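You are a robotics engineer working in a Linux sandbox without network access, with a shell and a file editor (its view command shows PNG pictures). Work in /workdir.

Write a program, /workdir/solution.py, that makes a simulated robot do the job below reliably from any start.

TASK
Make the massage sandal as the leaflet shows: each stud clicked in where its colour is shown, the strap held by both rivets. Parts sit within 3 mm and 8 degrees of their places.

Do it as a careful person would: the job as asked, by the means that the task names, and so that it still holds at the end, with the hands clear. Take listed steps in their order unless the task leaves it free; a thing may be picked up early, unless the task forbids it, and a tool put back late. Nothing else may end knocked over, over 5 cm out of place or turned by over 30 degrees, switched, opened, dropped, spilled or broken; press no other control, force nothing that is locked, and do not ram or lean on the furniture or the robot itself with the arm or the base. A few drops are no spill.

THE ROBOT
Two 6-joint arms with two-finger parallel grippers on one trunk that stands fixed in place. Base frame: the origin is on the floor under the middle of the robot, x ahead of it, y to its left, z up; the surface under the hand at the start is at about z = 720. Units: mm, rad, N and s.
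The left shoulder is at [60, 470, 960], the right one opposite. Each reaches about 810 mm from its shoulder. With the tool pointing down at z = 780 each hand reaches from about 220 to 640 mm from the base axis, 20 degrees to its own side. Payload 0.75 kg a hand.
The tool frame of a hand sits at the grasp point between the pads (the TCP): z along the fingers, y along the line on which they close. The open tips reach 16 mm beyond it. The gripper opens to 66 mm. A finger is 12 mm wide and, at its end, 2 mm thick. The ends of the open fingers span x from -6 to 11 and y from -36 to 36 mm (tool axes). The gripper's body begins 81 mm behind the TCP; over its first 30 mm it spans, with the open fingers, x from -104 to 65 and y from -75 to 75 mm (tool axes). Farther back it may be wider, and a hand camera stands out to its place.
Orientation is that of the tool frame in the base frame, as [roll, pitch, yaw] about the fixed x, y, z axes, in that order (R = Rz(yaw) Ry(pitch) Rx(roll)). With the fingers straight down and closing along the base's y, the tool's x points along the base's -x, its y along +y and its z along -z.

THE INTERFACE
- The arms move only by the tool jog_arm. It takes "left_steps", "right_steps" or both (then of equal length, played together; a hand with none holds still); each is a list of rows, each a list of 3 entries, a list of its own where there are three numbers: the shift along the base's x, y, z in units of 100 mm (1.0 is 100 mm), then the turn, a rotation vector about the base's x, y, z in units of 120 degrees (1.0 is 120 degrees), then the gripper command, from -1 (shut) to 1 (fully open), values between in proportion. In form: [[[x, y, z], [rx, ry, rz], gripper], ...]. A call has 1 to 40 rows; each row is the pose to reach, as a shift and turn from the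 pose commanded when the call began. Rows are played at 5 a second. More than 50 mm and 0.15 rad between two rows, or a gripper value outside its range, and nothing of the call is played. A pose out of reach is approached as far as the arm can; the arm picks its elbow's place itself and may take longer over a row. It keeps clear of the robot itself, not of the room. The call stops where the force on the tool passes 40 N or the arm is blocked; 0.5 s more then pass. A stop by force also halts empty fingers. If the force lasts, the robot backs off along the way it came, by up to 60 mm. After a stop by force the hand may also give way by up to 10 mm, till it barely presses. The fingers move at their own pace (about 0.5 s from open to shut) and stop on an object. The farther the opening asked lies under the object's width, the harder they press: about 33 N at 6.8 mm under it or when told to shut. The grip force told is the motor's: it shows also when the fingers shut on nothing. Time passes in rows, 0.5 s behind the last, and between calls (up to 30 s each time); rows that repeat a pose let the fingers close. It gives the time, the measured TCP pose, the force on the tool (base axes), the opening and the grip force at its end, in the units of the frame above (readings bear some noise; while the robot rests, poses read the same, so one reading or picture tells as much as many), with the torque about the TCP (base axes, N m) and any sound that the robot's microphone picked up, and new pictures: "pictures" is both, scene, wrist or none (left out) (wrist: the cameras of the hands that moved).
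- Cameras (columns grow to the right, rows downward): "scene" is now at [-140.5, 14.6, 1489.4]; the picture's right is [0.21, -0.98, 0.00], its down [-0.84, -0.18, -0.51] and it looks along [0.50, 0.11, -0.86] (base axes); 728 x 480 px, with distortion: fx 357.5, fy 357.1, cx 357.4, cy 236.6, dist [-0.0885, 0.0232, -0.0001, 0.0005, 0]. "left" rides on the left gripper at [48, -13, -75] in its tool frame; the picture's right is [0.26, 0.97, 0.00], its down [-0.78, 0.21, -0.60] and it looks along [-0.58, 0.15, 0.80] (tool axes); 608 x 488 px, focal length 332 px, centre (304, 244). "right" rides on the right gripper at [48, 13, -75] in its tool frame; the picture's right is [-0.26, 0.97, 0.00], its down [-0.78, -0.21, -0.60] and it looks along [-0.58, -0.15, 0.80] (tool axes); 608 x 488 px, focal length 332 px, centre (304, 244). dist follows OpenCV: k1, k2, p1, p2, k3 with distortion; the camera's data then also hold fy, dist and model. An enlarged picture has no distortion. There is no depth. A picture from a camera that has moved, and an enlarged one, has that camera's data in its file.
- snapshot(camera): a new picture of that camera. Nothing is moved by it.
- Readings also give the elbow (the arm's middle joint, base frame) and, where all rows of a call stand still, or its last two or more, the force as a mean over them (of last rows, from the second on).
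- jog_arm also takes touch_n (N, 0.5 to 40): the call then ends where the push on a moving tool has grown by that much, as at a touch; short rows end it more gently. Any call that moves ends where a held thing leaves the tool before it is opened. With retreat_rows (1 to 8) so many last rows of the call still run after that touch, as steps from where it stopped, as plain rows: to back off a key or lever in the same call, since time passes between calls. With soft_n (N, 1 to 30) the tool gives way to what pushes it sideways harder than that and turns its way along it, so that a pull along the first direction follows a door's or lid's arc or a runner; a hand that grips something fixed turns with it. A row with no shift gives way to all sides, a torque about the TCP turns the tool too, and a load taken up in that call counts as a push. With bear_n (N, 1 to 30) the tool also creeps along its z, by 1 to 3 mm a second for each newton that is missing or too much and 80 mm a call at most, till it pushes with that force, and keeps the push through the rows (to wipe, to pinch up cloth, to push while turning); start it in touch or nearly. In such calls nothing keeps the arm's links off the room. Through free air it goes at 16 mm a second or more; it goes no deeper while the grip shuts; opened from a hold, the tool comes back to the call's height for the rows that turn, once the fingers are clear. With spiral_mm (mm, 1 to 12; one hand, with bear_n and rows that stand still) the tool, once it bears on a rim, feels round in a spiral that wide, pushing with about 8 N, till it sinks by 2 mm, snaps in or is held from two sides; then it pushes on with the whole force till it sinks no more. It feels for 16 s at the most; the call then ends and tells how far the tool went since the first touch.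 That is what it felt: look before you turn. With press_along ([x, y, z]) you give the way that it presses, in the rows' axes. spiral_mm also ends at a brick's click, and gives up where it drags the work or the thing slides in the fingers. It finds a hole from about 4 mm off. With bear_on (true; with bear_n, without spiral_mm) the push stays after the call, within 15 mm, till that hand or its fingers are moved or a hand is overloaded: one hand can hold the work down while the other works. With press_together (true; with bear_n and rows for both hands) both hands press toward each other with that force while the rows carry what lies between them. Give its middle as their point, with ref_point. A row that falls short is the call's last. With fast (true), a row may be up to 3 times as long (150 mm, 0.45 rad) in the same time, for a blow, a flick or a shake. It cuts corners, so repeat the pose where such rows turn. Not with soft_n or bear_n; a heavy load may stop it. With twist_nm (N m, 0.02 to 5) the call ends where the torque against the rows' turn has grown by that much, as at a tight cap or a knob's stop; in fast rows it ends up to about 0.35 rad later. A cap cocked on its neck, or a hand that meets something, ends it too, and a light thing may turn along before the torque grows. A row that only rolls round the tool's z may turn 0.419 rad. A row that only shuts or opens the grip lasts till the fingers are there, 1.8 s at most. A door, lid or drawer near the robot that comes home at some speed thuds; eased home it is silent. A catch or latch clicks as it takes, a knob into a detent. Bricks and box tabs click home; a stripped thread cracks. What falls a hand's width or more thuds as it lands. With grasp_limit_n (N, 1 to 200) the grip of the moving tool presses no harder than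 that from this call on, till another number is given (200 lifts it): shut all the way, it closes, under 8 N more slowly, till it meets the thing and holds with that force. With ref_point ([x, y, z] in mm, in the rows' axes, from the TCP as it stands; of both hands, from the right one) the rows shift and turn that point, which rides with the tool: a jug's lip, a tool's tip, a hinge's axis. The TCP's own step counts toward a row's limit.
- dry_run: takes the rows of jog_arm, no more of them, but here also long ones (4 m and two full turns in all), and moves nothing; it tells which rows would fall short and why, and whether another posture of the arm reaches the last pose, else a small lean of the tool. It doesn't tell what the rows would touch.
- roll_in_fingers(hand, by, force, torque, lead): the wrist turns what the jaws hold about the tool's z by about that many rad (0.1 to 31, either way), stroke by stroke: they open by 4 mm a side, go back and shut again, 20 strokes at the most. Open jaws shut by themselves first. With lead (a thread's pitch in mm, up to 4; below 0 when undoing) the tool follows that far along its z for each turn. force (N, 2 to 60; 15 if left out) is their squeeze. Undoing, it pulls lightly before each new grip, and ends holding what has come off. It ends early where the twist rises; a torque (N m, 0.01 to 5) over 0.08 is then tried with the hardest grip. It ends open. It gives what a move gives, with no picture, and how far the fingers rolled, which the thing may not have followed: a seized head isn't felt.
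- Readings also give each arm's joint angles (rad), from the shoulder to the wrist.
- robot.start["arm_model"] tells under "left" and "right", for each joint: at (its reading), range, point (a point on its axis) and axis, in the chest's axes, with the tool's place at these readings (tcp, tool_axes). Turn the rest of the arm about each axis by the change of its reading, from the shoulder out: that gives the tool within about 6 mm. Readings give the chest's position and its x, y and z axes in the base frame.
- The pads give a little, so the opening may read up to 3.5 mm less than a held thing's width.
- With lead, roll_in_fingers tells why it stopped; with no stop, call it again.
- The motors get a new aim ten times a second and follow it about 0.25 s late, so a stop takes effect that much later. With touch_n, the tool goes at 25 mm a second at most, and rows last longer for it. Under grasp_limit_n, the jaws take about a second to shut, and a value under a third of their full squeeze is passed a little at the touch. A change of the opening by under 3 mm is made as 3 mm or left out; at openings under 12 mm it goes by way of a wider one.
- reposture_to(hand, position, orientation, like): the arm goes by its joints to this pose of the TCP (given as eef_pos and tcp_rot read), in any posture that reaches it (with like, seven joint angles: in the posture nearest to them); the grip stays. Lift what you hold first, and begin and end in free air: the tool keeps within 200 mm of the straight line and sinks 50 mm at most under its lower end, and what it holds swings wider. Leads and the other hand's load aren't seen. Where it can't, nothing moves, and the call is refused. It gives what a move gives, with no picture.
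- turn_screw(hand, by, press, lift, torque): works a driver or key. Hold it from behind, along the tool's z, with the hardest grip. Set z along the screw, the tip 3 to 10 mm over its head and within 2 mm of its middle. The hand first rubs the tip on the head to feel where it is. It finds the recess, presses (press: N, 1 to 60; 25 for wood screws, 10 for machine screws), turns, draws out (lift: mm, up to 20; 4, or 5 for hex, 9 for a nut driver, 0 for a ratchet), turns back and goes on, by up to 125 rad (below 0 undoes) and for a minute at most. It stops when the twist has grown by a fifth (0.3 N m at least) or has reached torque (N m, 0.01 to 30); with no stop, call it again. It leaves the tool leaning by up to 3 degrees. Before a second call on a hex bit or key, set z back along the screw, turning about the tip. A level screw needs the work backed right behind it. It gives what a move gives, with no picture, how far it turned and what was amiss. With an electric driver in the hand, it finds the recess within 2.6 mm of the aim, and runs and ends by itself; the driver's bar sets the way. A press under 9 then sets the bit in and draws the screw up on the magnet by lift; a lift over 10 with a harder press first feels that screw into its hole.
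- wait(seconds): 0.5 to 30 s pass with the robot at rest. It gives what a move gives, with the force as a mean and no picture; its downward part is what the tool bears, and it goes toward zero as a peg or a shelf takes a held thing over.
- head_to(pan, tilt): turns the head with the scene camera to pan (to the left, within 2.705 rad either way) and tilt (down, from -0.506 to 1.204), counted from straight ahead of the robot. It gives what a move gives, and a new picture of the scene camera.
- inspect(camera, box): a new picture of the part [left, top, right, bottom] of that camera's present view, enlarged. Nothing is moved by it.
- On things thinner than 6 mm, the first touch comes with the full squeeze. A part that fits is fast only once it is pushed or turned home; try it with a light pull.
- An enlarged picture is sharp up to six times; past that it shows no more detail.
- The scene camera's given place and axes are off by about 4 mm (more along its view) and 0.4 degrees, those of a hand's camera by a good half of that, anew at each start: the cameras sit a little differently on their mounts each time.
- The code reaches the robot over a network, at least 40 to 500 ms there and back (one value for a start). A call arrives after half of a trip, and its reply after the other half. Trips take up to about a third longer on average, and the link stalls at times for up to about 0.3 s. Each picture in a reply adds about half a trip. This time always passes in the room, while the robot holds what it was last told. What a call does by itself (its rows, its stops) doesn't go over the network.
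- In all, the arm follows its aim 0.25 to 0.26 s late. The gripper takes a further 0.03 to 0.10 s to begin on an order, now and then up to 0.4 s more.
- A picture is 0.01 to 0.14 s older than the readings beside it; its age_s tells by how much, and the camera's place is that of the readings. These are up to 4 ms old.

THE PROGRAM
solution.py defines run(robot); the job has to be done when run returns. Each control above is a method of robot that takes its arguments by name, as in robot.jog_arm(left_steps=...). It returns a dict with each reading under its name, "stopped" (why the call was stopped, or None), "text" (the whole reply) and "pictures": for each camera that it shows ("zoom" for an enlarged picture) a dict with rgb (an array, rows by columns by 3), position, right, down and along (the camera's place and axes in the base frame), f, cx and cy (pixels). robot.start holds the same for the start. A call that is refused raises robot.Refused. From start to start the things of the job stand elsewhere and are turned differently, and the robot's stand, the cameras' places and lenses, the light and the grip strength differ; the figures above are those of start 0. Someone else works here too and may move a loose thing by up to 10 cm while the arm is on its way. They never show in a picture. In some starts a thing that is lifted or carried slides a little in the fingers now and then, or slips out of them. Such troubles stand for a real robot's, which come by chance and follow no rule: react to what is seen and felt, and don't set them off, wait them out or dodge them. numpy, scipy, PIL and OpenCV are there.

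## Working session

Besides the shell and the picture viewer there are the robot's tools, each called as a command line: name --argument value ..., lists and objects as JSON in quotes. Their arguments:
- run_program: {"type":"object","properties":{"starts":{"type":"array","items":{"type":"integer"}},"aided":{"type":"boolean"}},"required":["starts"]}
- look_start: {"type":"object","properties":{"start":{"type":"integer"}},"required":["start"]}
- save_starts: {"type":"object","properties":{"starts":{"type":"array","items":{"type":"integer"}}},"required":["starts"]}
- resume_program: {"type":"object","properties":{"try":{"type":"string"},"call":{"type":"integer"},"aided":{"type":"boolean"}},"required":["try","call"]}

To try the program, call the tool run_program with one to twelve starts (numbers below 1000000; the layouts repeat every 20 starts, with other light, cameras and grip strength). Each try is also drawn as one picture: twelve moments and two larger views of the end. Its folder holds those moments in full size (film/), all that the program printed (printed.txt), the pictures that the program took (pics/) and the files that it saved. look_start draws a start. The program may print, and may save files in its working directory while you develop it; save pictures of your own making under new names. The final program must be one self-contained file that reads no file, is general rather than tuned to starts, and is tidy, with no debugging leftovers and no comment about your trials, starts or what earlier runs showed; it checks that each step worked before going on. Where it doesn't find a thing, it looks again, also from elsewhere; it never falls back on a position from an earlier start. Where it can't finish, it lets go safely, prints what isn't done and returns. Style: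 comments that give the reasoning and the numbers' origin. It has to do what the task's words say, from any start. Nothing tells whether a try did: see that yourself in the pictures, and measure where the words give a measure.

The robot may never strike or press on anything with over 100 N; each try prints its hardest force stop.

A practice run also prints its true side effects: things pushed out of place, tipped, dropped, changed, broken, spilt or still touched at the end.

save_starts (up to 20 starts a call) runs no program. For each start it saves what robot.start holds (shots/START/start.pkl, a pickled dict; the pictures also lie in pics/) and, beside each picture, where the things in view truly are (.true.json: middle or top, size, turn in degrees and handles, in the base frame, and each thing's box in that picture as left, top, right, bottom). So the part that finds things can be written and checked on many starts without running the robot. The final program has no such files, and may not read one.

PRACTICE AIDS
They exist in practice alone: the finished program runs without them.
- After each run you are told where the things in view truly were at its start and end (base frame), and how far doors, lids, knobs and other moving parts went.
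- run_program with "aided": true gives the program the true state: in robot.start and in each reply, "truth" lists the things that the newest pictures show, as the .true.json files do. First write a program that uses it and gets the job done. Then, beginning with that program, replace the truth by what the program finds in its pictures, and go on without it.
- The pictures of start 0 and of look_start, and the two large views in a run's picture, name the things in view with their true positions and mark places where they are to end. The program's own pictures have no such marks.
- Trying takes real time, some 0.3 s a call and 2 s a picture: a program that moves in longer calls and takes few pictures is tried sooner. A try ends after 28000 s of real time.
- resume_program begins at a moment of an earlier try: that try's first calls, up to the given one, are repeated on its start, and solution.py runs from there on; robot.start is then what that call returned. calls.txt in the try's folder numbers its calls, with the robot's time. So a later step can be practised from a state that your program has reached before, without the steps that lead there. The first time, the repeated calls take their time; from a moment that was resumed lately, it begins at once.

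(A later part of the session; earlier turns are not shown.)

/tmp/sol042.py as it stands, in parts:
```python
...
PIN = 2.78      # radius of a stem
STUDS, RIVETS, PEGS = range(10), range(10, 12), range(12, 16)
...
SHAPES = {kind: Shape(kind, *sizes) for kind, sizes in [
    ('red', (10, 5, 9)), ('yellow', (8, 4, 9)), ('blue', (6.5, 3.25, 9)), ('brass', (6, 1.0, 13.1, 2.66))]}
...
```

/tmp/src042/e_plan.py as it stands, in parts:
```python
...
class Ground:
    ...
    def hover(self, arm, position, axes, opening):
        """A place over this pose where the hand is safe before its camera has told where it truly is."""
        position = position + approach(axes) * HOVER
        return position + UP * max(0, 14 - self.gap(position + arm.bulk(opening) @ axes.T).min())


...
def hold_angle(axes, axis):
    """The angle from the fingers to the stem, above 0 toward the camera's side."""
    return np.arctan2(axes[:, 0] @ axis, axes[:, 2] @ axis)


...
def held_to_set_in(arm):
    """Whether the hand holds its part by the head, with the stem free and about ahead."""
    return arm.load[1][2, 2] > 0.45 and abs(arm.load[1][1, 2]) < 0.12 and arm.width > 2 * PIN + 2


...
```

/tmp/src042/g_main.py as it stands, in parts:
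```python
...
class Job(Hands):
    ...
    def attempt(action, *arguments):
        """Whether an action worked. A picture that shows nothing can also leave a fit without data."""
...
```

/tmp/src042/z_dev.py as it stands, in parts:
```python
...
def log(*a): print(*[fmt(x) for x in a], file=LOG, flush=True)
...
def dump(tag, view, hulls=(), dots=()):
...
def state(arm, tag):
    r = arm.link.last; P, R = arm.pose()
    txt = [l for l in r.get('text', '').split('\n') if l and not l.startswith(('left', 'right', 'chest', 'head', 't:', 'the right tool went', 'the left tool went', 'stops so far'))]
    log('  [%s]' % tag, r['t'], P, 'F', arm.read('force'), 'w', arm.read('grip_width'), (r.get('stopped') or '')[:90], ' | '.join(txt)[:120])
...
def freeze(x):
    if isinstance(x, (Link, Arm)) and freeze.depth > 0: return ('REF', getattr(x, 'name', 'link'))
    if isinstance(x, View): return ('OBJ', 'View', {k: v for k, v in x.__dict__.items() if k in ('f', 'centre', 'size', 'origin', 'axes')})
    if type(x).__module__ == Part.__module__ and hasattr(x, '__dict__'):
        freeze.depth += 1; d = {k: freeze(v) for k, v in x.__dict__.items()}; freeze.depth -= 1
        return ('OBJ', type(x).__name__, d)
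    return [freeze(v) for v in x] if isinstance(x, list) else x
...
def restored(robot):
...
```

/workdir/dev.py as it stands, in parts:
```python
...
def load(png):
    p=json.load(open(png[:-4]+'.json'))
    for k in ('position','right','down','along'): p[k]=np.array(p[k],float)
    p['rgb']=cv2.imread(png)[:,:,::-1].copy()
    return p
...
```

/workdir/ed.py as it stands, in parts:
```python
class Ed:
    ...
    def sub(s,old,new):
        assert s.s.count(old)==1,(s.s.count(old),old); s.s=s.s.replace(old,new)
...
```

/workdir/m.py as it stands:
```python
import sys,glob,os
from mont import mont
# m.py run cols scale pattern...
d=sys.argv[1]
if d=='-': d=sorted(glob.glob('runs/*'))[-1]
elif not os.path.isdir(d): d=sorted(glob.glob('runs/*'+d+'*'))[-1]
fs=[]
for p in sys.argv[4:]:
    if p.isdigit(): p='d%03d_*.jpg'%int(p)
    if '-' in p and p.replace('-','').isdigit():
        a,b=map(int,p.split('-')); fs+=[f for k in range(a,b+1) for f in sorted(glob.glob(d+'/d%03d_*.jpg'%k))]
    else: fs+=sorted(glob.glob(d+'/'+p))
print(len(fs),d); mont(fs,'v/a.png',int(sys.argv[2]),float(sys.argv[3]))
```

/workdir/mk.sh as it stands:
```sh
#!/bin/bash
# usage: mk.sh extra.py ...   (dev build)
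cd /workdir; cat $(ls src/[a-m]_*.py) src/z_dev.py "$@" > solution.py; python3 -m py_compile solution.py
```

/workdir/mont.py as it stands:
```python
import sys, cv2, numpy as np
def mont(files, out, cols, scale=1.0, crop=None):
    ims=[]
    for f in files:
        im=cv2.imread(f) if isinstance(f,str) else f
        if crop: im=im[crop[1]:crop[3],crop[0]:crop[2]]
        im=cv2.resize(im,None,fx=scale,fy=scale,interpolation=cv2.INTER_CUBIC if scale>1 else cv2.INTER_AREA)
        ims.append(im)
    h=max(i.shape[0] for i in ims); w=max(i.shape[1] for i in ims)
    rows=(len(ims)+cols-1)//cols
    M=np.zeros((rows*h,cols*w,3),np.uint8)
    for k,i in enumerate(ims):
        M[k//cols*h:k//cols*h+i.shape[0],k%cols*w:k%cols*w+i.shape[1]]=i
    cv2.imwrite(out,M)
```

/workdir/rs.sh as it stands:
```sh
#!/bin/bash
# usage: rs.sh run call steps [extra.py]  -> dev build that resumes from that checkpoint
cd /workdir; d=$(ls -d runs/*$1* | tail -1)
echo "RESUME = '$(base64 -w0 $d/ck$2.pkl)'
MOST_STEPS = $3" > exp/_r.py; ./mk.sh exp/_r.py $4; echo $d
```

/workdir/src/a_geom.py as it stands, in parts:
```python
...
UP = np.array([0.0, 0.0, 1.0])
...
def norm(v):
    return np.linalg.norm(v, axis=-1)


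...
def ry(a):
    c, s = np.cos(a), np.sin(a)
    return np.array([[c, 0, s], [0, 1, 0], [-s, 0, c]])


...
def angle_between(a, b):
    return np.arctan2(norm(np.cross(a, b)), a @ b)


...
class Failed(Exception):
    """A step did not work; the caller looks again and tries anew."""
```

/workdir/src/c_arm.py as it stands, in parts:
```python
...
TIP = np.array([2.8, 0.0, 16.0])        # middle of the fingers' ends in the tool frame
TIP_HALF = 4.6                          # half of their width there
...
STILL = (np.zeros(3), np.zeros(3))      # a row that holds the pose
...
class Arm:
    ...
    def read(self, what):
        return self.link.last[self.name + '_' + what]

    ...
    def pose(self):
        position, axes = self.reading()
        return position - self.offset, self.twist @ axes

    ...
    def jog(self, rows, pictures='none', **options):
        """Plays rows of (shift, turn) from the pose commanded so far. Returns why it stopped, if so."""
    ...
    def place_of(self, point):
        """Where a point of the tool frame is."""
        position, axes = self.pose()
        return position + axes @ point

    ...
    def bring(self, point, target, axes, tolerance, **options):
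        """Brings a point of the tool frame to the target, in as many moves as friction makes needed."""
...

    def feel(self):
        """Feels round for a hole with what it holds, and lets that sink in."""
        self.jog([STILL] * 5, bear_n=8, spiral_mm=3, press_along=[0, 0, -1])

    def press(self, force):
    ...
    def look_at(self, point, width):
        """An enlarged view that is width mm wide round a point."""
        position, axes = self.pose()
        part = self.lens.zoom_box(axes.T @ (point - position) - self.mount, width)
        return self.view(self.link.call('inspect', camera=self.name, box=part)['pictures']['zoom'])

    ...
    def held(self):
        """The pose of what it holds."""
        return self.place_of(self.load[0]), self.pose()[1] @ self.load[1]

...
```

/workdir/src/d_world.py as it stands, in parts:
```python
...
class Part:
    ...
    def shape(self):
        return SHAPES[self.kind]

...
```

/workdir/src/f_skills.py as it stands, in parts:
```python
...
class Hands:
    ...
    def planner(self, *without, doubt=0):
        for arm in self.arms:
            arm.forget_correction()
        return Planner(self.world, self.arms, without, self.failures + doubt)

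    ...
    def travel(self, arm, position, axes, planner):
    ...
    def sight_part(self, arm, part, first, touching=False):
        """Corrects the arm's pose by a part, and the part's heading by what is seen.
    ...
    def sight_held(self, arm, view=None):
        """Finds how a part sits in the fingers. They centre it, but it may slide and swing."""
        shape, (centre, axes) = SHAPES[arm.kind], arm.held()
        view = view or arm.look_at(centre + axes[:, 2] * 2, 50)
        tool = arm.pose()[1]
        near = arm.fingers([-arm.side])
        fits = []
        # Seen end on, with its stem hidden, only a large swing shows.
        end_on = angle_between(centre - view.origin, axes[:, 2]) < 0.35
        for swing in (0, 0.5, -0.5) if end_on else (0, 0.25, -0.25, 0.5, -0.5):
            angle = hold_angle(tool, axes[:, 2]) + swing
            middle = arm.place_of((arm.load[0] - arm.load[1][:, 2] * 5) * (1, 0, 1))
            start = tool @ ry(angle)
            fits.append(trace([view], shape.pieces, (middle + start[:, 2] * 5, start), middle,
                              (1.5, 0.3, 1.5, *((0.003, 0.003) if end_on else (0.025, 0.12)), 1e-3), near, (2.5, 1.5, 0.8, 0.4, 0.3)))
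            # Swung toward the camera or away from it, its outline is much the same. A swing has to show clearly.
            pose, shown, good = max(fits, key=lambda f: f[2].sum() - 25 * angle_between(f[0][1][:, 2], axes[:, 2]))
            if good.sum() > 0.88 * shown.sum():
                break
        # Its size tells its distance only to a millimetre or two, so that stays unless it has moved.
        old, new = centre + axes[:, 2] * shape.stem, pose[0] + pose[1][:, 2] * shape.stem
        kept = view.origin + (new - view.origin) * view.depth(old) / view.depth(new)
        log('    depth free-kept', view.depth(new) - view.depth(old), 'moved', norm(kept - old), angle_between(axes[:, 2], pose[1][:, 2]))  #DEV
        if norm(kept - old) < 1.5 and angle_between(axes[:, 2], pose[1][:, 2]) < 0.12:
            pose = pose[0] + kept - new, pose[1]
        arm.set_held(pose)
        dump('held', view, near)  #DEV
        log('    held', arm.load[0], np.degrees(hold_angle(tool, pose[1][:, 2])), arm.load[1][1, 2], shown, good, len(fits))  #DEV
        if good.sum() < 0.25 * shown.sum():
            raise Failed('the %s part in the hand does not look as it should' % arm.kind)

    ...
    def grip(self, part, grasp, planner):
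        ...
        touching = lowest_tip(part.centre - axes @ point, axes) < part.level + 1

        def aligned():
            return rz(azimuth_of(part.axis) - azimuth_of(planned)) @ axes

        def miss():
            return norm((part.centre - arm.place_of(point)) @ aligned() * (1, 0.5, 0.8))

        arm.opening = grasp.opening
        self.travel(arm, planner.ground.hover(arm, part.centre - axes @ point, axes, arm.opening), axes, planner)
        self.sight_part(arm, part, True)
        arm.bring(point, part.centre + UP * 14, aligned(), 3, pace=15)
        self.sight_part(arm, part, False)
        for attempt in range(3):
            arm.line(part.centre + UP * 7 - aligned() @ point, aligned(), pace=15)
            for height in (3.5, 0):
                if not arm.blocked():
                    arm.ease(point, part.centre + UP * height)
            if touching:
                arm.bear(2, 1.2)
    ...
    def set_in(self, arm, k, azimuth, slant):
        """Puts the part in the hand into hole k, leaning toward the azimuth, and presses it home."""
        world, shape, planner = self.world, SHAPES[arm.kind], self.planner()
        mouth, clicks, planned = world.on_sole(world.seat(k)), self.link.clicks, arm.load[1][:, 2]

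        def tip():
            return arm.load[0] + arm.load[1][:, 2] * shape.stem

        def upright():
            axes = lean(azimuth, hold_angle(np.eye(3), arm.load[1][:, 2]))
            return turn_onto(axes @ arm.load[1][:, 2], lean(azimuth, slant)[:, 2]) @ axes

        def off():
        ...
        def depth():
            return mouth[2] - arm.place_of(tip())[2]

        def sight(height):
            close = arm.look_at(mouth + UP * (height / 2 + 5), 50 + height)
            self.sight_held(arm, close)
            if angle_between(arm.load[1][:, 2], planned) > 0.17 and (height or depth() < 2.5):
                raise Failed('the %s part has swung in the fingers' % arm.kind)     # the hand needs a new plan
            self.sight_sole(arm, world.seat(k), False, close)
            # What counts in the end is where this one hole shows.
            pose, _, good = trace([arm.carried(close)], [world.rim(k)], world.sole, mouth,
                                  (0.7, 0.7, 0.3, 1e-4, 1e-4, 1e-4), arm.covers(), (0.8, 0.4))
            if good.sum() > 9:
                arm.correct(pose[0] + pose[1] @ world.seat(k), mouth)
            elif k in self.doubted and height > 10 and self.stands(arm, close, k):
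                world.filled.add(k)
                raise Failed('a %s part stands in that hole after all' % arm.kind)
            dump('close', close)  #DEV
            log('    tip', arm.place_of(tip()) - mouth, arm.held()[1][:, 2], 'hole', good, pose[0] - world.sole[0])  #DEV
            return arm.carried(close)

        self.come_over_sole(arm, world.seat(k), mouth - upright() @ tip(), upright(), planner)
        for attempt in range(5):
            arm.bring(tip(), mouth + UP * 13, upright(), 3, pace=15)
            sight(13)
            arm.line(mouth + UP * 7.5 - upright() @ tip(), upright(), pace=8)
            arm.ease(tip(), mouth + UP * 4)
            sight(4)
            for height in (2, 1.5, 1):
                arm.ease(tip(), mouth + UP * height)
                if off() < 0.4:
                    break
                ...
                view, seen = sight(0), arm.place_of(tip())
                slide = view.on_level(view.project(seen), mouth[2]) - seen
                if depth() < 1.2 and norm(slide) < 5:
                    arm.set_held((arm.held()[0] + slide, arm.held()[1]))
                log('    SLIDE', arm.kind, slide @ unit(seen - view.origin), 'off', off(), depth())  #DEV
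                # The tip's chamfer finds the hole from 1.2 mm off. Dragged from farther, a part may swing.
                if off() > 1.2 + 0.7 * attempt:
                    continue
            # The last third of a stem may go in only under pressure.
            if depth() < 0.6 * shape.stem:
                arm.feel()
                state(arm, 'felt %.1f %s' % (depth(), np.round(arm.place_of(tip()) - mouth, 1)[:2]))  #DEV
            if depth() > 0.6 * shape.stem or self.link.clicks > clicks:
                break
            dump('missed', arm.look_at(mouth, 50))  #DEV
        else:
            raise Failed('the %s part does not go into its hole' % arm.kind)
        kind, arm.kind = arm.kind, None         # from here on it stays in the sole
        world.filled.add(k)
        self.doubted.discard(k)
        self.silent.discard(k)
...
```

resume_program --try "043_start1009" --call 891 --aided true

```text
start 1009: the program ran to its end; ended at 1953 s after 14 calls; force stops 0; side effects: massage strap is still touched; picture: runs/044_start1009/film.png
truly, at the start (base frame, mm): wooden sandal sole middle [535.0, -190.0, 742.0], turned -174.0 degrees; black sandal strap middle [383.0, -41.0, 763.0], turned 27.0 degrees; large red massage stud middle [477.0, 108.0, 747.0], turned -90.0 degrees; medium yellow massage stud middle [316.0, 130.0, 730.0], turned 180.0 degrees; small blue massage stud middle [474.0, -312.0, 746.0], turned -90.0 degrees; large red massage stud middle [551.0, -291.0, 741.0], turned 57.0 degrees; medium yellow massage stud middle [499.0, 67.0, 738.0], turned -107.0 degrees; small blue massage stud middle [459.0, 58.0, 736.0], turned -96.0 degrees; medium yellow massage stud middle [555.0, -352.0, 738.0], turned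 65.0 degrees; large red massage stud middle [527.0, 157.0, 747.0], turned -90.0 degrees; medium yellow massage stud middle [477.0, -398.0, 738.0], turned 57.0 degrees; small blue massage stud middle [483.0, 190.0, 736.0], turned 37.0 degrees; brass rivet middle [375.0, -317.0, 736.0], turned 69.0 degrees; brass rivet middle [361.0, -376.0, 736.0], turned 64.0 degrees; grey work board middle [465.0, -102.0, 732.0], turned -90.0 degrees; cream brush cup middle [660.0, -470.0, 768.0], turned -90.0 degrees
truly, at the end (base frame, mm): wooden sandal sole middle [388.0, -58.0, 742.0], turned -76.0 degrees; black sandal strap middle [392.0, -83.0, 780.0], turned -75.0 degrees; large red massage stud middle [360.0, 48.0, 756.0], turned -49.0 degrees; medium yellow massage stud middle [357.0, -24.0, 756.0], turned 2.0 degrees; large red massage stud middle [392.0, -13.0, 756.0], turned 128.0 degrees; medium yellow massage stud middle [386.0, 22.0, 756.0], turned 27.0 degrees; small blue massage stud middle [384.0, -57.0, 755.0], turned 136.0 degrees; medium yellow massage stud middle [395.0, -95.0, 756.0], turned -163.0 degrees; large red massage stud middle [431.0, -133.0, 756.0], turned -83.0 degrees; medium yellow massage stud middle [390.0, -141.0, 756.0], turned -166.0 degrees; small blue massage stud middle [422.0, -167.0, 755.0], turned -105.0 degrees; brass rivet middle [345.0, -62.0, 764.0], turned 119.0 degrees; brass rivet middle [361.0, -376.0, 736.0], turned 64.0 degrees; grey work board middle [465.0, -102.0, 732.0], turned -90.0 degrees
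```

```bash
cd /workdir && d=$(ls -d runs/044*); cut -c1-110 $d/log.txt; python3 m.py $d 5 0.5 1 2 3 4 5
```

```text
  [start] 1932.9 [336.6, -66.3, 777.5] F [-4.5, -7.7, 6.1] w 10.8  
    d1 start
  [press 4] 1935.2 [336.8, -66.1, 777.4] F [-3.0, -1.5, 11.0] w 10.8  
  [let off] 1936.7 [336.8, -66.0, 777.4] F [-2.3, 2.1, 7.1] w 10.8  
  [pressed] 1936.7 [336.8, -66.0, 777.4] F [-2.3, 2.1, 7.1] w 10.8  
    d2 pressed
  [press 7] 1939.4 [337.4, -65.8, 777.0] F [-6.0, -8.2, 18.0] w 10.8  
  [let off] 1940.9 [337.3, -65.8, 777.0] F [-2.0, 4.9, 10.3] w 10.8  
  [pressed] 1940.9 [337.3, -65.8, 777.0] F [-2.0, 4.9, 10.3] w 10.8  
    d3 pressed
  [press 7] 1943.7 [337.4, -65.8, 776.9] F [-4.2, -3.9, 18.1] w 10.8  
  [press 14] 1946.0 [336.8, -65.8, 768.6] F [-2.2, -4.6, 19.3] w 11.0  
  [press 21] 1948.1 [336.8, -65.8, 766.1] F [-3.9, -7.5, 28.5] w 10.8  
  [let off] 1950.3 [335.9, -67.0, 766.6] F [1.6, 8.9, -0.1] w 10.8  
  [pressed] 1950.3 [335.9, -67.0, 766.6] F [1.6, 8.9, -0.1] w 10.8  
    d4 pressed
  [open] 1952.4 [336.4, -69.9, 765.3] F [2.0, 5.2, -2.1] w 19.0  
    d5 open
5 runs/044_start1009
```

View /workdir/v/a.png

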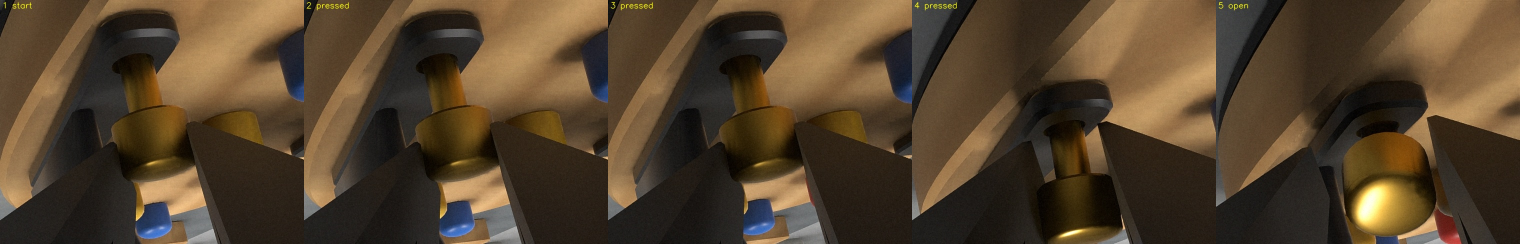

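```bash
cd /workdir && cat > exp/lug.py <<'EOF'
def run(robot):
    job = restored(robot)
    arm = min(job.arms, key=lambda a: a.pose()[0][2])
    arm.opening, arm.kind, arm.width = 0, 'brass', arm.read('grip_width')
    def pic(tag):
        state(arm, tag); dump(tag, arm.look_at(arm.place_of(TIP + (4, 0, 6)), 50))
    pic('start')
    arm.jog([STILL] * 5, bear_n=6, spiral_mm=1, press_along=[0, 0, -1]); log(arm.link.last['text'][-400:]); pic('felt')
EOF
./rs.sh 043_start1009 856 1 exp/lug.py
```

```text
runs/043_start1009
```

resume_program --try "043_start1009" --call 891

```text
start 1009: the program ran to its end; ended at 1941 s after 3 calls; force stops 0; side effects: massage rivet0 is still touched; picture: runs/045_start1009/film.png
truly, at the start (base frame, mm): wooden sandal sole middle [535.0, -190.0, 742.0], turned -174.0 degrees; black sandal strap middle [383.0, -41.0, 763.0], turned 27.0 degrees; large red massage stud middle [477.0, 108.0, 747.0], turned -90.0 degrees; medium yellow massage stud middle [316.0, 130.0, 730.0], turned 180.0 degrees; small blue massage stud middle [474.0, -312.0, 746.0], turned -90.0 degrees; large red massage stud middle [551.0, -291.0, 741.0], turned 57.0 degrees; medium yellow massage stud middle [499.0, 67.0, 738.0], turned -107.0 degrees; small blue massage stud middle [459.0, 58.0, 736.0], turned -96.0 degrees; medium yellow massage stud middle [555.0, -352.0, 738.0], turned 65.0 degrees; large red massage stud middle [527.0, 157.0, 747.0], turned -90.0 degrees; medium yellow massage stud middle [477.0, -398.0, 738.0], turned 57.0 degrees; small blue massage stud middle [483.0, 190.0, 736.0], turned 37.0 degrees; brass rivet middle [375.0, -317.0, 736.0], turned 69.0 degrees; brass rivet middle [361.0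, -376.0, 736.0], turned 64.0 degrees; grey work board middle [465.0, -102.0, 732.0], turned -90.0 degrees; cream brush cup middle [660.0, -470.0, 768.0], turned -90.0 degrees
truly, at the end (base frame, mm): wooden sandal sole middle [388.0, -59.0, 742.0], turned -76.0 degrees; black sandal strap middle [393.0, -83.0, 780.0], turned -76.0 degrees; medium yellow massage stud middle [358.0, -24.0, 756.0], turned 2.0 degrees; large red massage stud middle [393.0, -13.0, 756.0], turned 128.0 degrees; small blue massage stud middle [385.0, -57.0, 755.0], turned 136.0 degrees; large red massage stud middle [432.0, -133.0, 756.0], turned -83.0 degrees; medium yellow massage stud middle [391.0, -142.0, 756.0], turned -165.0 degrees; small blue massage stud middle [423.0, -168.0, 755.0], turned -105.0 degrees; brass rivet middle [348.0, -65.0, 758.0], turned 119.0 degrees; brass rivet middle [361.0, -376.0, 736.0], turned 64.0 degrees; grey work board middle [465.0, -102.0, 732.0], turned -90.0 degrees
```

```bash
cd /workdir && d=$(ls -d runs/045*); cut -c1-250 $d/log.txt | grep -v -E "^(right_|chest|head)"; python3 m.py $d 5 0.5 1 2
```

```text
  [start] 1932.9 [336.6, -66.3, 777.5] F [-4.5, -7.7, 6.1] w 10.8  
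    d1 start
    STOPPED stopped in row 5 (right hand): it sank and bears again, or is held from two sides; the commanded pose is now the measured one
55.0, -207.1, 1084.0]
right joints allow a turn about the tool's z of: [0.698, -5.236]
the right tool went since the first touch: [-0.7, 0.2, -7.7]
stopped in row 5 (right hand): it sank and bears again, or is held from two sides; the commanded pose is now the measured one
  [felt] 1940.4 [336.0, -66.5, 769.7] F [-2.9, -3.5, 1.6] w 10.8 stopped in row 5 (right hand): it sank and bears again, or is held from two sides; the com stopped in row 5 (right hand): it sank and bears again, or is held from two sides; the command
    d2 felt
2 runs/045_start1009
```

View /workdir/v/a.png

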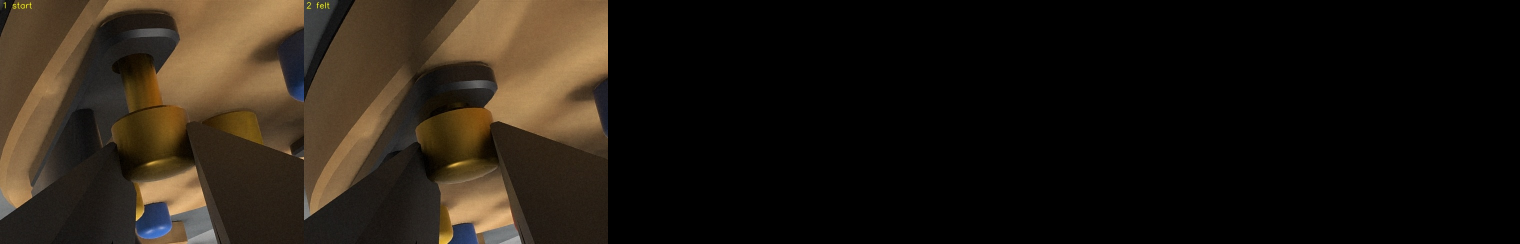

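```bash
cd /workdir && cat > ckb.sh <<'EOF'
#!/bin/bash
# last checkpoint of run $1 before call $2
ls runs/$1 | grep '^ck' | tr -dc '0-9\n' | sort -n | awk -v c=$2 '$1<=c{k=$1} END{print k}'
EOF
chmod +x ckb.sh; ./rs.sh 039_start47 $(./ckb.sh 039_start47 969) 1 exp/lug.py
```

```text
runs/039_start47
```

resume_program --try "039_start47" --call 969

```text
start 47: the program ran to its end; ended at 1773 s after 3 calls; force stops 0; side effects: massage rivet0 is still touched; picture: runs/046_start47/film.png
truly, at the start (base frame, mm): wooden sandal sole middle [541.0, -145.0, 742.0], turned -131.0 degrees; black sandal strap middle [321.0, -125.0, 763.0], turned -143.0 degrees; large red massage stud middle [417.0, 39.0, 740.0], turned 0.0 degrees; medium yellow massage stud middle [340.0, 168.0, 738.0], turned -114.0 degrees; small blue massage stud middle [420.0, -310.0, 746.0], turned -90.0 degrees; large red massage stud middle [517.0, -311.0, 741.0], turned 73.0 degrees; medium yellow massage stud middle [513.0, 135.0, 738.0], turned -65.0 degrees; small blue massage stud middle [377.0, 20.0, 736.0], turned -60.0 degrees; medium yellow massage stud middle [464.0, -396.0, 738.0], turned -86.0 degrees; large red massage stud middle [519.0, 182.0, 741.0], turned -91.0 degrees; medium yellow massage stud middle [420.0, -360.0, 746.0], turned -90.0 degrees; small blue massage stud middle [420.0, 160.0, 746.0], turned -90.0 degrees; brass rivet middle [311.0, -326.0, 736.0], turned -56.0 degrees; brass rivet middle [391.0, -399.0, 736.0], turned -8.0 degrees; grey work board middle [410.0, -100.0, 732.0], turned -90.0 degrees
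truly, at the end (base frame, mm): wooden sandal sole middle [375.0, -136.0, 742.0], turned -121.0 degrees; black sandal strap middle [361.0, -156.0, 780.0], turned -121.0 degrees; large red massage stud middle [431.0, -41.0, 756.0], turned -106.0 degrees; medium yellow massage stud middle [378.0, -90.0, 756.0], turned 136.0 degrees; small blue massage stud middle [374.0, -133.0, 755.0], turned -18.0 degrees; large red massage stud middle [354.0, -219.0, 756.0], turned 74.0 degrees; medium yellow massage stud middle [319.0, -196.0, 756.0], turned 138.0 degrees; small blue massage stud middle [399.0, -59.0, 755.0], turned -154.0 degrees; medium yellow massage stud middle [355.0, -167.0, 756.0], turned 149.0 degrees; large red massage stud middle [411.0, -107.0, 756.0], turned -148.0 degrees; medium yellow massage stud middle [431.0, -78.0, 756.0], turned 167.0 degrees; small blue massage stud middle [323.0, -237.0, 755.0], turned 21.0 degrees; brass rivet middle [408.0, -154.0, 767.0], turned 66.0 degrees; brass rivet middle [342.0, -112.0, 756.0], turned 91.0 degrees; grey work board middle [410.0, -100.0, 732.0], turned -90.0 degrees; cream brush cup middle [610.0, -470.0, 768.0], turned -90.0 degrees
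```

```bash
cd /workdir && ./rs.sh 039_start43 $(./ckb.sh 039_start43 902) 1 exp/lug.py
```

```text
runs/039_start43
```

resume_program --try "039_start43" --call 902

```text
start 43: the program ran to its end; ended at 1646 s after 3 calls; force stops 0; side effects: massage rivet0 is still touched; picture: runs/047_start43/film.png
truly, at the start (base frame, mm): wooden sandal sole middle [539.0, -217.0, 742.0], turned -59.0 degrees; black sandal strap middle [311.0, -166.0, 763.0], turned 83.0 degrees; large red massage stud middle [395.0, -26.0, 741.0], turned 108.0 degrees; medium yellow massage stud middle [329.0, 35.0, 738.0], turned -56.0 degrees; small blue massage stud middle [420.0, -410.0, 746.0], turned -90.0 degrees; large red massage stud middle [470.0, -410.0, 747.0], turned -90.0 degrees; medium yellow massage stud middle [470.0, 10.0, 746.0], turned -90.0 degrees; small blue massage stud middle [297.0, -29.0, 736.0], turned 19.0 degrees; medium yellow massage stud middle [509.0, -469.0, 738.0], turned 0.0 degrees; large red massage stud middle [437.0, 189.0, 730.0], turned 61.0 degrees; medium yellow massage stud middle [420.0, -460.0, 746.0], turned -90.0 degrees; small blue massage stud middle [392.0, 107.0, 736.0], turned -88.0 degrees; brass rivet middle [311.0, -443.0, 736.0], turned -60.0 degrees; grey work board middle [410.0, -200.0, 732.0], turned -90.0 degrees; cream brush cup middle [610.0, -570.0, 768.0], turned -90.0 degrees; steel dish for used swabs middle [600.0, -700.0, 729.0], turned -2.0 degrees
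truly, at the end (base frame, mm): wooden sandal sole middle [335.0, -130.0, 742.0], turned -67.0 degrees; black sandal strap middle [343.0, -153.0, 780.0], turned -67.0 degrees; large red massage stud middle [333.0, -84.0, 756.0], turned 135.0 degrees; medium yellow massage stud middle [350.0, -211.0, 756.0], turned -59.0 degrees; small blue massage stud middle [332.0, -129.0, 755.0], turned -127.0 degrees; large red massage stud middle [390.0, -197.0, 756.0], turned -64.0 degrees; medium yellow massage stud middle [300.0, -100.0, 756.0], turned 13.0 degrees; small blue massage stud middle [385.0, -232.0, 755.0], turned -58.0 degrees; large red massage stud middle [292.0, -28.0, 756.0], turned -58.0 degrees; medium yellow massage stud middle [348.0, -165.0, 756.0], turned -63.0 degrees; small blue massage stud middle [287.0, -65.0, 755.0], turned 62.0 degrees; brass rivet middle [296.0, -145.0, 764.0], turned 123.0 degrees; brass rivet middle [315.0, -477.0, 736.0], turned 53.0 degrees; grey work board middle [410.0, -200.0, 732.0], turned -90.0 degrees
```

```bash
cd /workdir && ./rs.sh 037_start49 $(./ckb.sh 037_start49 903) 1 exp/lug.py
```

```text
runs/037_start49
```

resume_program --try "037_start49" --call 903

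```text
start 49: the program ran to its end; ended at 1801 s after 3 calls; force stops 1, the hardest at 40 N; side effects: massage rivet1 is still touched; picture: runs/048_start49/film.png
truly, at the start (base frame, mm): wooden sandal sole middle [535.0, -190.0, 742.0], turned -174.0 degrees; black sandal strap middle [383.0, -41.0, 763.0], turned 27.0 degrees; large red massage stud middle [477.0, 108.0, 747.0], turned -90.0 degrees; medium yellow massage stud middle [316.0, 130.0, 730.0], turned 180.0 degrees; small blue massage stud middle [474.0, -312.0, 746.0], turned -90.0 degrees; large red massage stud middle [551.0, -291.0, 741.0], turned 57.0 degrees; medium yellow massage stud middle [499.0, 67.0, 738.0], turned -107.0 degrees; small blue massage stud middle [459.0, 58.0, 736.0], turned -96.0 degrees; medium yellow massage stud middle [555.0, -352.0, 738.0], turned 65.0 degrees; large red massage stud middle [527.0, 157.0, 747.0], turned -90.0 degrees; medium yellow massage stud middle [477.0, -398.0, 738.0], turned 57.0 degrees; small blue massage stud middle [483.0, 190.0, 736.0], turned 37.0 degrees; brass rivet middle [375.0, -317.0, 736.0], turned 69.0 degrees; brass rivet middle [361.0, -376.0, 736.0], turned 64.0 degrees; cream brush cup middle [660.0, -470.0, 768.0], turned -90.0 degrees; grey work board middle [465.0, -102.0, 732.0], turned -90.0 degrees
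truly, at the end (base frame, mm): wooden sandal sole middle [375.0, -52.0, 742.0], turned -89.0 degrees; black sandal strap middle [373.0, -76.0, 780.0], turned -88.0 degrees; large red massage stud middle [373.0, 59.0, 756.0], turned -41.0 degrees; medium yellow massage stud middle [373.0, -88.0, 756.0], turned 3.0 degrees; medium yellow massage stud middle [391.0, 27.0, 756.0], turned -120.0 degrees; small blue massage stud middle [372.0, -50.0, 755.0], turned 28.0 degrees; medium yellow massage stud middle [353.0, -11.0, 756.0], turned -60.0 degrees; large red massage stud middle [400.0, -134.0, 756.0], turned 179.0 degrees; medium yellow massage stud middle [358.0, -133.0, 756.0], turned 124.0 degrees; small blue massage stud middle [383.0, -165.0, 755.0], turned -75.0 degrees; brass rivet middle [375.0, -317.0, 736.0], turned 69.0 degrees; brass rivet middle [334.0, -49.0, 758.0], turned 64.0 degrees; grey work board middle [465.0, -102.0, 732.0], turned -90.0 degrees
```

```bash
cd /workdir && for d in runs/04[678]*; do grep -E "^  \[|first touch:" $d/log.txt | cut -c1-150; done; python3 -c "
from mont import mont; import glob
mont(sorted(glob.glob('runs/04[678]*/d0*.jpg')),'v/a.png',6,0.42)"
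```

```text
  [start] 1764.1 [415.4, -144.0, 788.7] F [-2.7, -2.5, 7.0] w 10.8  
the right tool went since the first touch: [-0.6, 1.2, -6.4]
  [felt] 1773.2 [414.7, -142.6, 782.1] F [-1.2, -1.4, -0.7] w 10.8 stopped in row 5 (right hand): it sank and bears again, or is held from two sides; 
  [start] 1628.4 [292.4, -130.6, 780.1] F [-2.4, -6.3, 5.7] w 10.9  
the right tool went since the first touch: [0.8, -1.9, -7.1]
  [felt] 1645.5 [293.5, -132.1, 773.2] F [0.6, 1.9, 14.5] w 10.9  
  [start] 1797.8 [335.9, -41.4, 783.2] F [-2.2, 3.0, 5.9] w 10.7  
the left tool went since the first touch: [1.1, 0.7, -7.7]
  [felt] 1801.0 [337.0, -40.5, 775.6] F [-1.1, 3.1, 3.6] w 11.0 stopped in row 5 (left hand): it sank and bears again, or is held from two sides; the 
```

View /workdir/v/a.png

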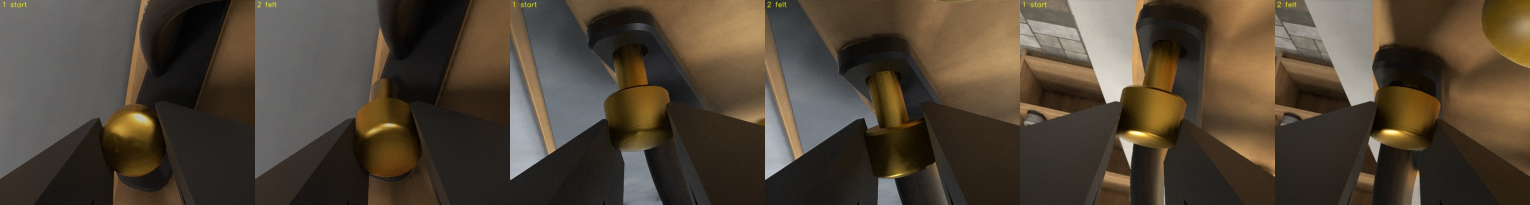

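```bash
cd /workdir && cat > /tmp/e1.py <<'EOF'
from ed import Ed
with Ed('src/c_arm.py') as e:
    e.sub('''    def feel(self):
        """Feels round for a hole with what it holds, and lets that sink in."""
        self.jog([STILL] * 5, bear_n=8, spiral_mm=3, press_along=[0, 0, -1])
''', '''    def feel(self, reach):
        """Feels round for a hole within reach (mm) with what it holds, and lets that sink in."""
        self.jog([STILL] * 5, bear_n=8, spiral_mm=reach, press_along=[0, 0, -1])
''')
with Ed('src/e_plan.py') as e:
    e.sub('''    return arm.load[1][2, 2] > 0.45 and abs(arm.load[1][1, 2]) < 0.12 and arm.width > 2 * PIN + 2
''', '''    axis = arm.load[1][:, 2]
    covered = (TIP - arm.load[0]) @ axis + TIP_HALF * abs(axis[0])      # of the stem, by the fingers
    return axis[2] > 0.45 and abs(axis[1]) < 0.12 and arm.width > 2 * PIN + 2 and covered < 0.3 * SHAPES[arm.kind].stem
''')
with Ed('src/f_skills.py') as e:
    e.sub('''        for swing in (0, 0.5, -0.5) if end_on else (0, 0.25, -0.25, 0.5, -0.5):
            angle = hold_angle(tool, axes[:, 2]) + swing
            middle = arm.place_of((arm.load[0] - arm.load[1][:, 2] * 5) * (1, 0, 1))
            start = tool @ ry(angle)
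''', '''        swings = (0, 0.5, -0.5, 0.8, -0.8) if end_on else (0, 0.25, -0.25, 0.5, -0.5)
        for slide, swing in itertools.product((0, 3, 6), swings):
            middle = arm.place_of((arm.load[0] - arm.load[1][:, 2] * (5 + slide)) * (1, 0, 1))
            start = tool @ ry(hold_angle(tool, axes[:, 2]) + swing)
''')
    e.sub('''            # Swung toward the camera or away from it, its outline is much the same. A swing has to show clearly.
            pose, shown, good = max(fits, key=lambda f: f[2].sum() - 25 * angle_between(f[0][1][:, 2], axes[:, 2]))
''', '''            # Moved toward the camera or away from it, its outline is much the same. A move has to show clearly.
            pose, shown, good = max(fits, key=lambda f: f[2].sum() - 20 * angle_between(f[0][1][:, 2], axes[:, 2])
                                    - 1.5 * norm(f[0][0] - centre))
''')
    e.sub('''        if good.sum() < 0.25 * shown.sum():
            raise Failed('the %s part in the hand''', '''        if good.sum() < 0.35 * shown[0]:        # the stem may be in its hole
            raise Failed('the %s part in the hand''')
    e.sub('''        arm.opening = grasp.opening
        self.travel(arm, planner.ground.hover(arm, part.centre - axes @ point, axes, arm.opening), axes, planner)
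        self.sight_part(arm, part, True)
''', '''        arm.opening = 50        # at first the hand may be 15 mm off, and a finger must not hide the part
        self.travel(arm, planner.ground.hover(arm, part.centre - axes @ point, axes, arm.opening), axes, planner)
        self.sight_part(arm, part, True)
        arm.opening = grasp.opening
''')
    e.sub('''        def sight(height):
            close = arm.look_at(mouth + UP * (height / 2 + 5), 50 + height)
            self.sight_held(arm, close)
            if angle_between(arm.load[1][:, 2], planned) > 0.17 and (height or depth() < 2.5):
                raise Failed('the %s part has swung in the fingers' % arm.kind)     # the hand needs a new plan
''', '''        def check_hold(view=None):
            """A part that has moved needs a new plan. With its stem in the hole, its lean shows less well."""
            self.sight_held(arm, view)
            if (angle_between(arm.load[1][:, 2], planned[1][:, 2]) > (0.17 if depth() < 2.5 else 0.35)
                    or (planned[0] - arm.load[0]) @ planned[1][:, 2] > 4):
                raise Failed('the %s part has moved in the fingers' % arm.kind)

        def sight(height):
            close = arm.look_at(mouth + UP * (height / 2 + 5), 50 + height)
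            check_hold(close)
''')
    e.sub("self.link.clicks, arm.load[1][:, 2]\n", "self.link.clicks, arm.load\n")
    e.sub('''        for attempt in range(5):
            arm.bring(tip(), mouth''', '''        for attempt in range(6):
            arm.bring(tip(), mouth''')
    e.sub('''            # The last third of a stem may go in only under pressure.
            if depth() < 0.6 * shape.stem:
                arm.feel()
                state(arm, 'felt %.1f %s' % (depth(), np.round(arm.place_of(tip()) - mouth, 1)[:2]))  #DEV
''', '''            # The last third of a stem may go in only under pressure. Feeling round may
            # wrench a rivet's long stem in the fingers, so that is first set down anew.
            if depth() < 0.6 * shape.stem and (k in STUDS or attempt > 1):
                arm.feel(3 if depth() < 2.5 else 1.5)
                state(arm, 'felt %.1f %s' % (depth(), np.round(arm.place_of(tip()) - mouth, 1)[:2]))  #DEV
                if self.link.clicks == clicks:      # the hand also sinks if the part gives way in the fingers
                    check_hold()
                    log('    CHECKED', arm.kind, depth(), angle_between(arm.load[1][:, 2], planned[1][:, 2]), (planned[0] - arm.load[0]) @ planned[1][:, 2])  #DEV
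''')
    e.sub('''                arm.feel()
                state(arm, 'felt %s' ''', '''                arm.feel(3)
                state(arm, 'felt %s' ''')
EOF
PYTHONPATH=. python3 /tmp/e1.py && grep -n "held_to_set_in\|arm.opening\|bulk(" src/e_plan.py src/g_main.py
for r in "043_start1009 3.1" "039_start47 3.9" "039_start43 3.5"; do set -- $r; n=$(grep -n "\[bear $2\]" runs/$1/log.txt | tail -1 | cut -d: -f1); head -$n runs/$1/log.txt | grep "^    held" | tail -1; done
cat > exp/lug.py <<'EOF'
def run(robot):
    job = restored(robot)
    arm = min(job.arms, key=lambda a: a.pose()[0][2])
    arm.opening, arm.kind, arm.width = 0, 'brass', arm.read('grip_width')
    arm.load = np.array(LOAD[:3]), ry(np.radians(LOAD[3]))
    def pic(tag):
        state(arm, tag)
        centre, axes = arm.held(); view = arm.look_at(centre + axes[:, 2] * 2, 50)
        pickle.dump((freeze(arm), {k: v for k, v in arm.link.last.items() if k != 'truth'}), open(tag + '.pkl', 'wb'))
        job.attempt(job.sight_held, arm, view)
    pic('start')
    arm.jog([STILL] * 5, bear_n=BEAR, spiral_mm=SPIRAL, press_along=[0, 0, -1]); pic('felt')
EOF
```

```text
src/e_plan.py:55:        return position + UP * max(0, 14 - self.gap(position + arm.bulk(opening) @ axes.T).min())
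src/e_plan.py:87:def held_to_set_in(arm):
src/e_plan.py:369:        start, points = arm.joints(), arm.bulk(max(arm.opening, arm.read('grip_width')))
src/g_main.py:195:        elif arm.tries < 4 and held_to_set_in(arm) and (arm.kind != 'brass' or world.strap_seated):
    held [9.7, -0.1, 16.8] 46.87 -0.04 [47.0, 42.0] [37.0, 42.0] 1
    held [-2.2, -0.9, 20.8] -40.11 -0.0 [59.0, 0.0] [50.0, 0.0] 3
    held [9.9, -0.1, 17.0] 46.91 0.03 [49.0, 42.0] [45.0, 42.0] 1
```

```bash
cd /workdir && (cat exp/lug.py; echo "LOAD, BEAR, SPIRAL = (-2.2, -0.9, 20.8, -40.1), 6, 1") > exp/_l.py; ./rs.sh 039_start47 $(./ckb.sh 039_start47 969) 1 exp/_l.py
```

```text
runs/039_start47
```

resume_program --try "039_start47" --call 969

```text
start 47: the program ran to its end; ended at 1772 s after 3 calls; force stops 0; side effects: massage rivet0 is still touched; picture: runs/049_start47/film.png
truly, at the start (base frame, mm): wooden sandal sole middle [541.0, -145.0, 742.0], turned -131.0 degrees; black sandal strap middle [321.0, -125.0, 763.0], turned -143.0 degrees; large red massage stud middle [417.0, 39.0, 740.0], turned 0.0 degrees; medium yellow massage stud middle [340.0, 168.0, 738.0], turned -114.0 degrees; small blue massage stud middle [420.0, -310.0, 746.0], turned -90.0 degrees; large red massage stud middle [517.0, -311.0, 741.0], turned 73.0 degrees; medium yellow massage stud middle [513.0, 135.0, 738.0], turned -65.0 degrees; small blue massage stud middle [377.0, 20.0, 736.0], turned -60.0 degrees; medium yellow massage stud middle [464.0, -396.0, 738.0], turned -86.0 degrees; large red massage stud middle [519.0, 182.0, 741.0], turned -91.0 degrees; medium yellow massage stud middle [420.0, -360.0, 746.0], turned -90.0 degrees; small blue massage stud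 middle [420.0, 160.0, 746.0], turned -90.0 degrees; brass rivet middle [311.0, -326.0, 736.0], turned -56.0 degrees; brass rivet middle [391.0, -399.0, 736.0], turned -8.0 degrees; grey work board middle [410.0, -100.0, 732.0], turned -90.0 degrees
truly, at the end (base frame, mm): wooden sandal sole middle [375.0, -136.0, 742.0], turned -121.0 degrees; black sandal strap middle [361.0, -156.0, 780.0], turned -121.0 degrees; large red massage stud middle [431.0, -41.0, 756.0], turned -106.0 degrees; medium yellow massage stud middle [378.0, -90.0, 756.0], turned 136.0 degrees; small blue massage stud middle [374.0, -133.0, 755.0], turned -18.0 degrees; large red massage stud middle [354.0, -220.0, 756.0], turned 74.0 degrees; medium yellow massage stud middle [319.0, -196.0, 756.0], turned 138.0 degrees; small blue massage stud middle [399.0, -59.0, 755.0], turned -154.0 degrees; medium yellow massage stud middle [355.0, -167.0, 756.0], turned 149.0 degrees; large red massage stud middle [411.0, -107.0, 756.0], turned -148.0 degrees; medium yellow massage stud middle [431.0, -78.0, 756.0], turned 167.0 degrees; small blue massage stud middle [323.0, -237.0, 755.0], turned 21.0 degrees; brass rivet middle [409.0, -153.0, 766.0], turned 67.0 degrees; brass rivet middle [342.0, -112.0, 756.0], turned 91.0 degrees; grey work board middle [410.0, -100.0, 732.0], turned -90.0 degrees; cream brush cup middle [610.0, -470.0, 768.0], turned -90.0 degrees
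```

```bash
cd /workdir && (cat exp/lug.py; echo "LOAD, BEAR, SPIRAL = (9.9, -0.1, 17.0, 46.9), 6, 1") > exp/_l.py; ./rs.sh 039_start43 $(./ckb.sh 039_start43 902) 1 exp/_l.py
```

```text
runs/039_start43
```

resume_program --try "039_start43" --call 902

```text
start 43: the program ran to its end; ended at 1640 s after 3 calls; force stops 0; side effects: massage rivet0 is still touched; picture: runs/050_start43/film.png
truly, at the start (base frame, mm): wooden sandal sole middle [539.0, -217.0, 742.0], turned -59.0 degrees; black sandal strap middle [311.0, -166.0, 763.0], turned 83.0 degrees; large red massage stud middle [395.0, -26.0, 741.0], turned 108.0 degrees; medium yellow massage stud middle [329.0, 35.0, 738.0], turned -56.0 degrees; small blue massage stud middle [420.0, -410.0, 746.0], turned -90.0 degrees; large red massage stud middle [470.0, -410.0, 747.0], turned -90.0 degrees; medium yellow massage stud middle [470.0, 10.0, 746.0], turned -90.0 degrees; small blue massage stud middle [297.0, -29.0, 736.0], turned 19.0 degrees; medium yellow massage stud middle [509.0, -469.0, 738.0], turned 0.0 degrees; large red massage stud middle [437.0, 189.0, 730.0], turned 61.0 degrees; medium yellow massage stud middle [420.0, -460.0, 746.0], turned -90.0 degrees; small blue massage stud middle [392.0, 107.0, 736.0], turned -88.0 degrees; brass rivet middle [311.0, -443.0, 736.0], turned -60.0 degrees; grey work board middle [410.0, -200.0, 732.0], turned -90.0 degrees; cream brush cup middle [610.0, -570.0, 768.0], turned -90.0 degrees; steel dish for used swabs middle [600.0, -700.0, 729.0], turned -2.0 degrees
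truly, at the end (base frame, mm): wooden sandal sole middle [336.0, -132.0, 742.0], turned -66.0 degrees; black sandal strap middle [344.0, -155.0, 780.0], turned -66.0 degrees; large red massage stud middle [334.0, -86.0, 756.0], turned 136.0 degrees; small blue massage stud middle [333.0, -131.0, 755.0], turned -126.0 degrees; large red massage stud middle [392.0, -198.0, 756.0], turned -63.0 degrees; medium yellow massage stud middle [301.0, -103.0, 756.0], turned 14.0 degrees; large red massage stud middle [292.0, -31.0, 756.0], turned -57.0 degrees; medium yellow massage stud middle [350.0, -166.0, 756.0], turned -62.0 degrees; brass rivet middle [297.0, -145.0, 758.0], turned 121.0 degrees; brass rivet middle [315.0, -477.0, 736.0], turned 53.0 degrees; grey work board middle [410.0, -200.0, 732.0], turned -90.0 degrees
```

```bash
cd /workdir && (cat exp/lug.py; echo "LOAD, BEAR, SPIRAL = (9.7, -0.1, 16.8, 46.9), 8, 3") > exp/_l.py; ./rs.sh 043_start1009 856 1 exp/_l.py
```

```text
runs/043_start1009
```

resume_program --try "043_start1009" --call 891

```text
start 1009: the program ran to its end; ended at 1945 s after 3 calls; force stops 0; side effects: massage rivet0 is still touched; picture: runs/051_start1009/film.png
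truly, at the start (base frame, mm): wooden sandal sole middle [535.0, -190.0, 742.0], turned -174.0 degrees; black sandal strap middle [383.0, -41.0, 763.0], turned 27.0 degrees; large red massage stud middle [477.0, 108.0, 747.0], turned -90.0 degrees; medium yellow massage stud middle [316.0, 130.0, 730.0], turned 180.0 degrees; small blue massage stud middle [474.0, -312.0, 746.0], turned -90.0 degrees; large red massage stud middle [551.0, -291.0, 741.0], turned 57.0 degrees; medium yellow massage stud middle [499.0, 67.0, 738.0], turned -107.0 degrees; small blue massage stud middle [459.0, 58.0, 736.0], turned -96.0 degrees; medium yellow massage stud middle [555.0, -352.0, 738.0], turned 65.0 degrees; large red massage stud middle [527.0, 157.0, 747.0], turned -90.0 degrees; medium yellow massage stud middle [477.0, -398.0, 738.0], turned 57.0 degrees; small blue massage stud middle [483.0, 190.0, 736.0], turned 37.0 degrees; brass rivet middle [375.0, -317.0, 736.0], turned 69.0 degrees; brass rivet middle [361.0, -376.0, 736.0], turned 64.0 degrees; grey work board middle [465.0, -102.0, 732.0], turned -90.0 degrees; cream brush cup middle [660.0, -470.0, 768.0], turned -90.0 degrees
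truly, at the end (base frame, mm): wooden sandal sole middle [388.0, -58.0, 742.0], turned -76.0 degrees; black sandal strap middle [392.0, -83.0, 780.0], turned -76.0 degrees; medium yellow massage stud middle [357.0, -24.0, 756.0], turned 2.0 degrees; large red massage stud middle [393.0, -12.0, 756.0], turned 128.0 degrees; small blue massage stud middle [384.0, -57.0, 755.0], turned 136.0 degrees; medium yellow massage stud middle [395.0, -94.0, 756.0], turned -163.0 degrees; large red massage stud middle [431.0, -133.0, 756.0], turned -83.0 degrees; medium yellow massage stud middle [390.0, -141.0, 756.0], turned -166.0 degrees; small blue massage stud middle [421.0, -167.0, 755.0], turned -105.0 degrees; brass rivet middle [350.0, -67.0, 763.0], turned 121.0 degrees; brass rivet middle [361.0, -376.0, 736.0], turned 64.0 degrees; grey work board middle [465.0, -102.0, 732.0], turned -90.0 degrees
```

```bash
cd /workdir && D=$(ls -d runs/0* | tail -3); for d in $D; do echo $d; grep -E "^  \[|held \[|FAILED|CRASH|Error" $d/log.txt | cut -c1-100; done; python3 -c "
from mont import mont; import glob,sys
mont([f for d in sys.argv[1:] for f in sorted(glob.glob(d+'/d0*.jpg'))],'v/a.png',6,0.42)" $D
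```

```text
runs/049_start47
  [start] 1764.1 [415.4, -144.0, 788.7] F [-2.7, -2.5, 7.0] w 10.8  
    held [-2.2, -0.9, 20.8] -40.07 -0.0 [59.0, 0.0] [52.0, 0.0] 1
  [felt] 1771.5 [414.9, -142.7, 781.2] F [-3.8, -4.9, -0.1] w 10.8 stopped in row 5 (right hand): it
    held [5.6, 0.2, 14.7] 5.79 -0.0 [46.0, 15.0] [44.0, 8.0] 15
runs/050_start43
  [start] 1628.4 [292.4, -130.6, 780.1] F [-2.4, -6.3, 5.7] w 10.9  
    held [9.9, 0.3, 16.4] 44.38 -0.01 [47.0, 40.0] [39.0, 28.0] 15
  [felt] 1639.9 [293.9, -130.9, 770.2] F [0.3, 2.4, 4.5] w 10.9 stopped in row 5 (right hand): it sa
    held [8.1, -0.1, 15.6] 46.57 -0.0 [43.0, 42.0] [32.0, 16.0] 15
runs/051_start1009
  [start] 1932.9 [336.6, -66.3, 777.5] F [-4.5, -7.7, 6.1] w 10.8  
    held [9.7, 0.0, 17.0] 47.75 -0.04 [46.0, 42.0] [44.0, 34.0] 2
  [felt] 1944.5 [339.4, -70.5, 772.5] F [-2.4, -3.7, 1.1] w 10.8 stopped in row 5 (right hand): it s
    held [8.8, 0.0, 14.2] 63.98 -0.02 [41.0, 50.0] [39.0, 39.0] 15
```

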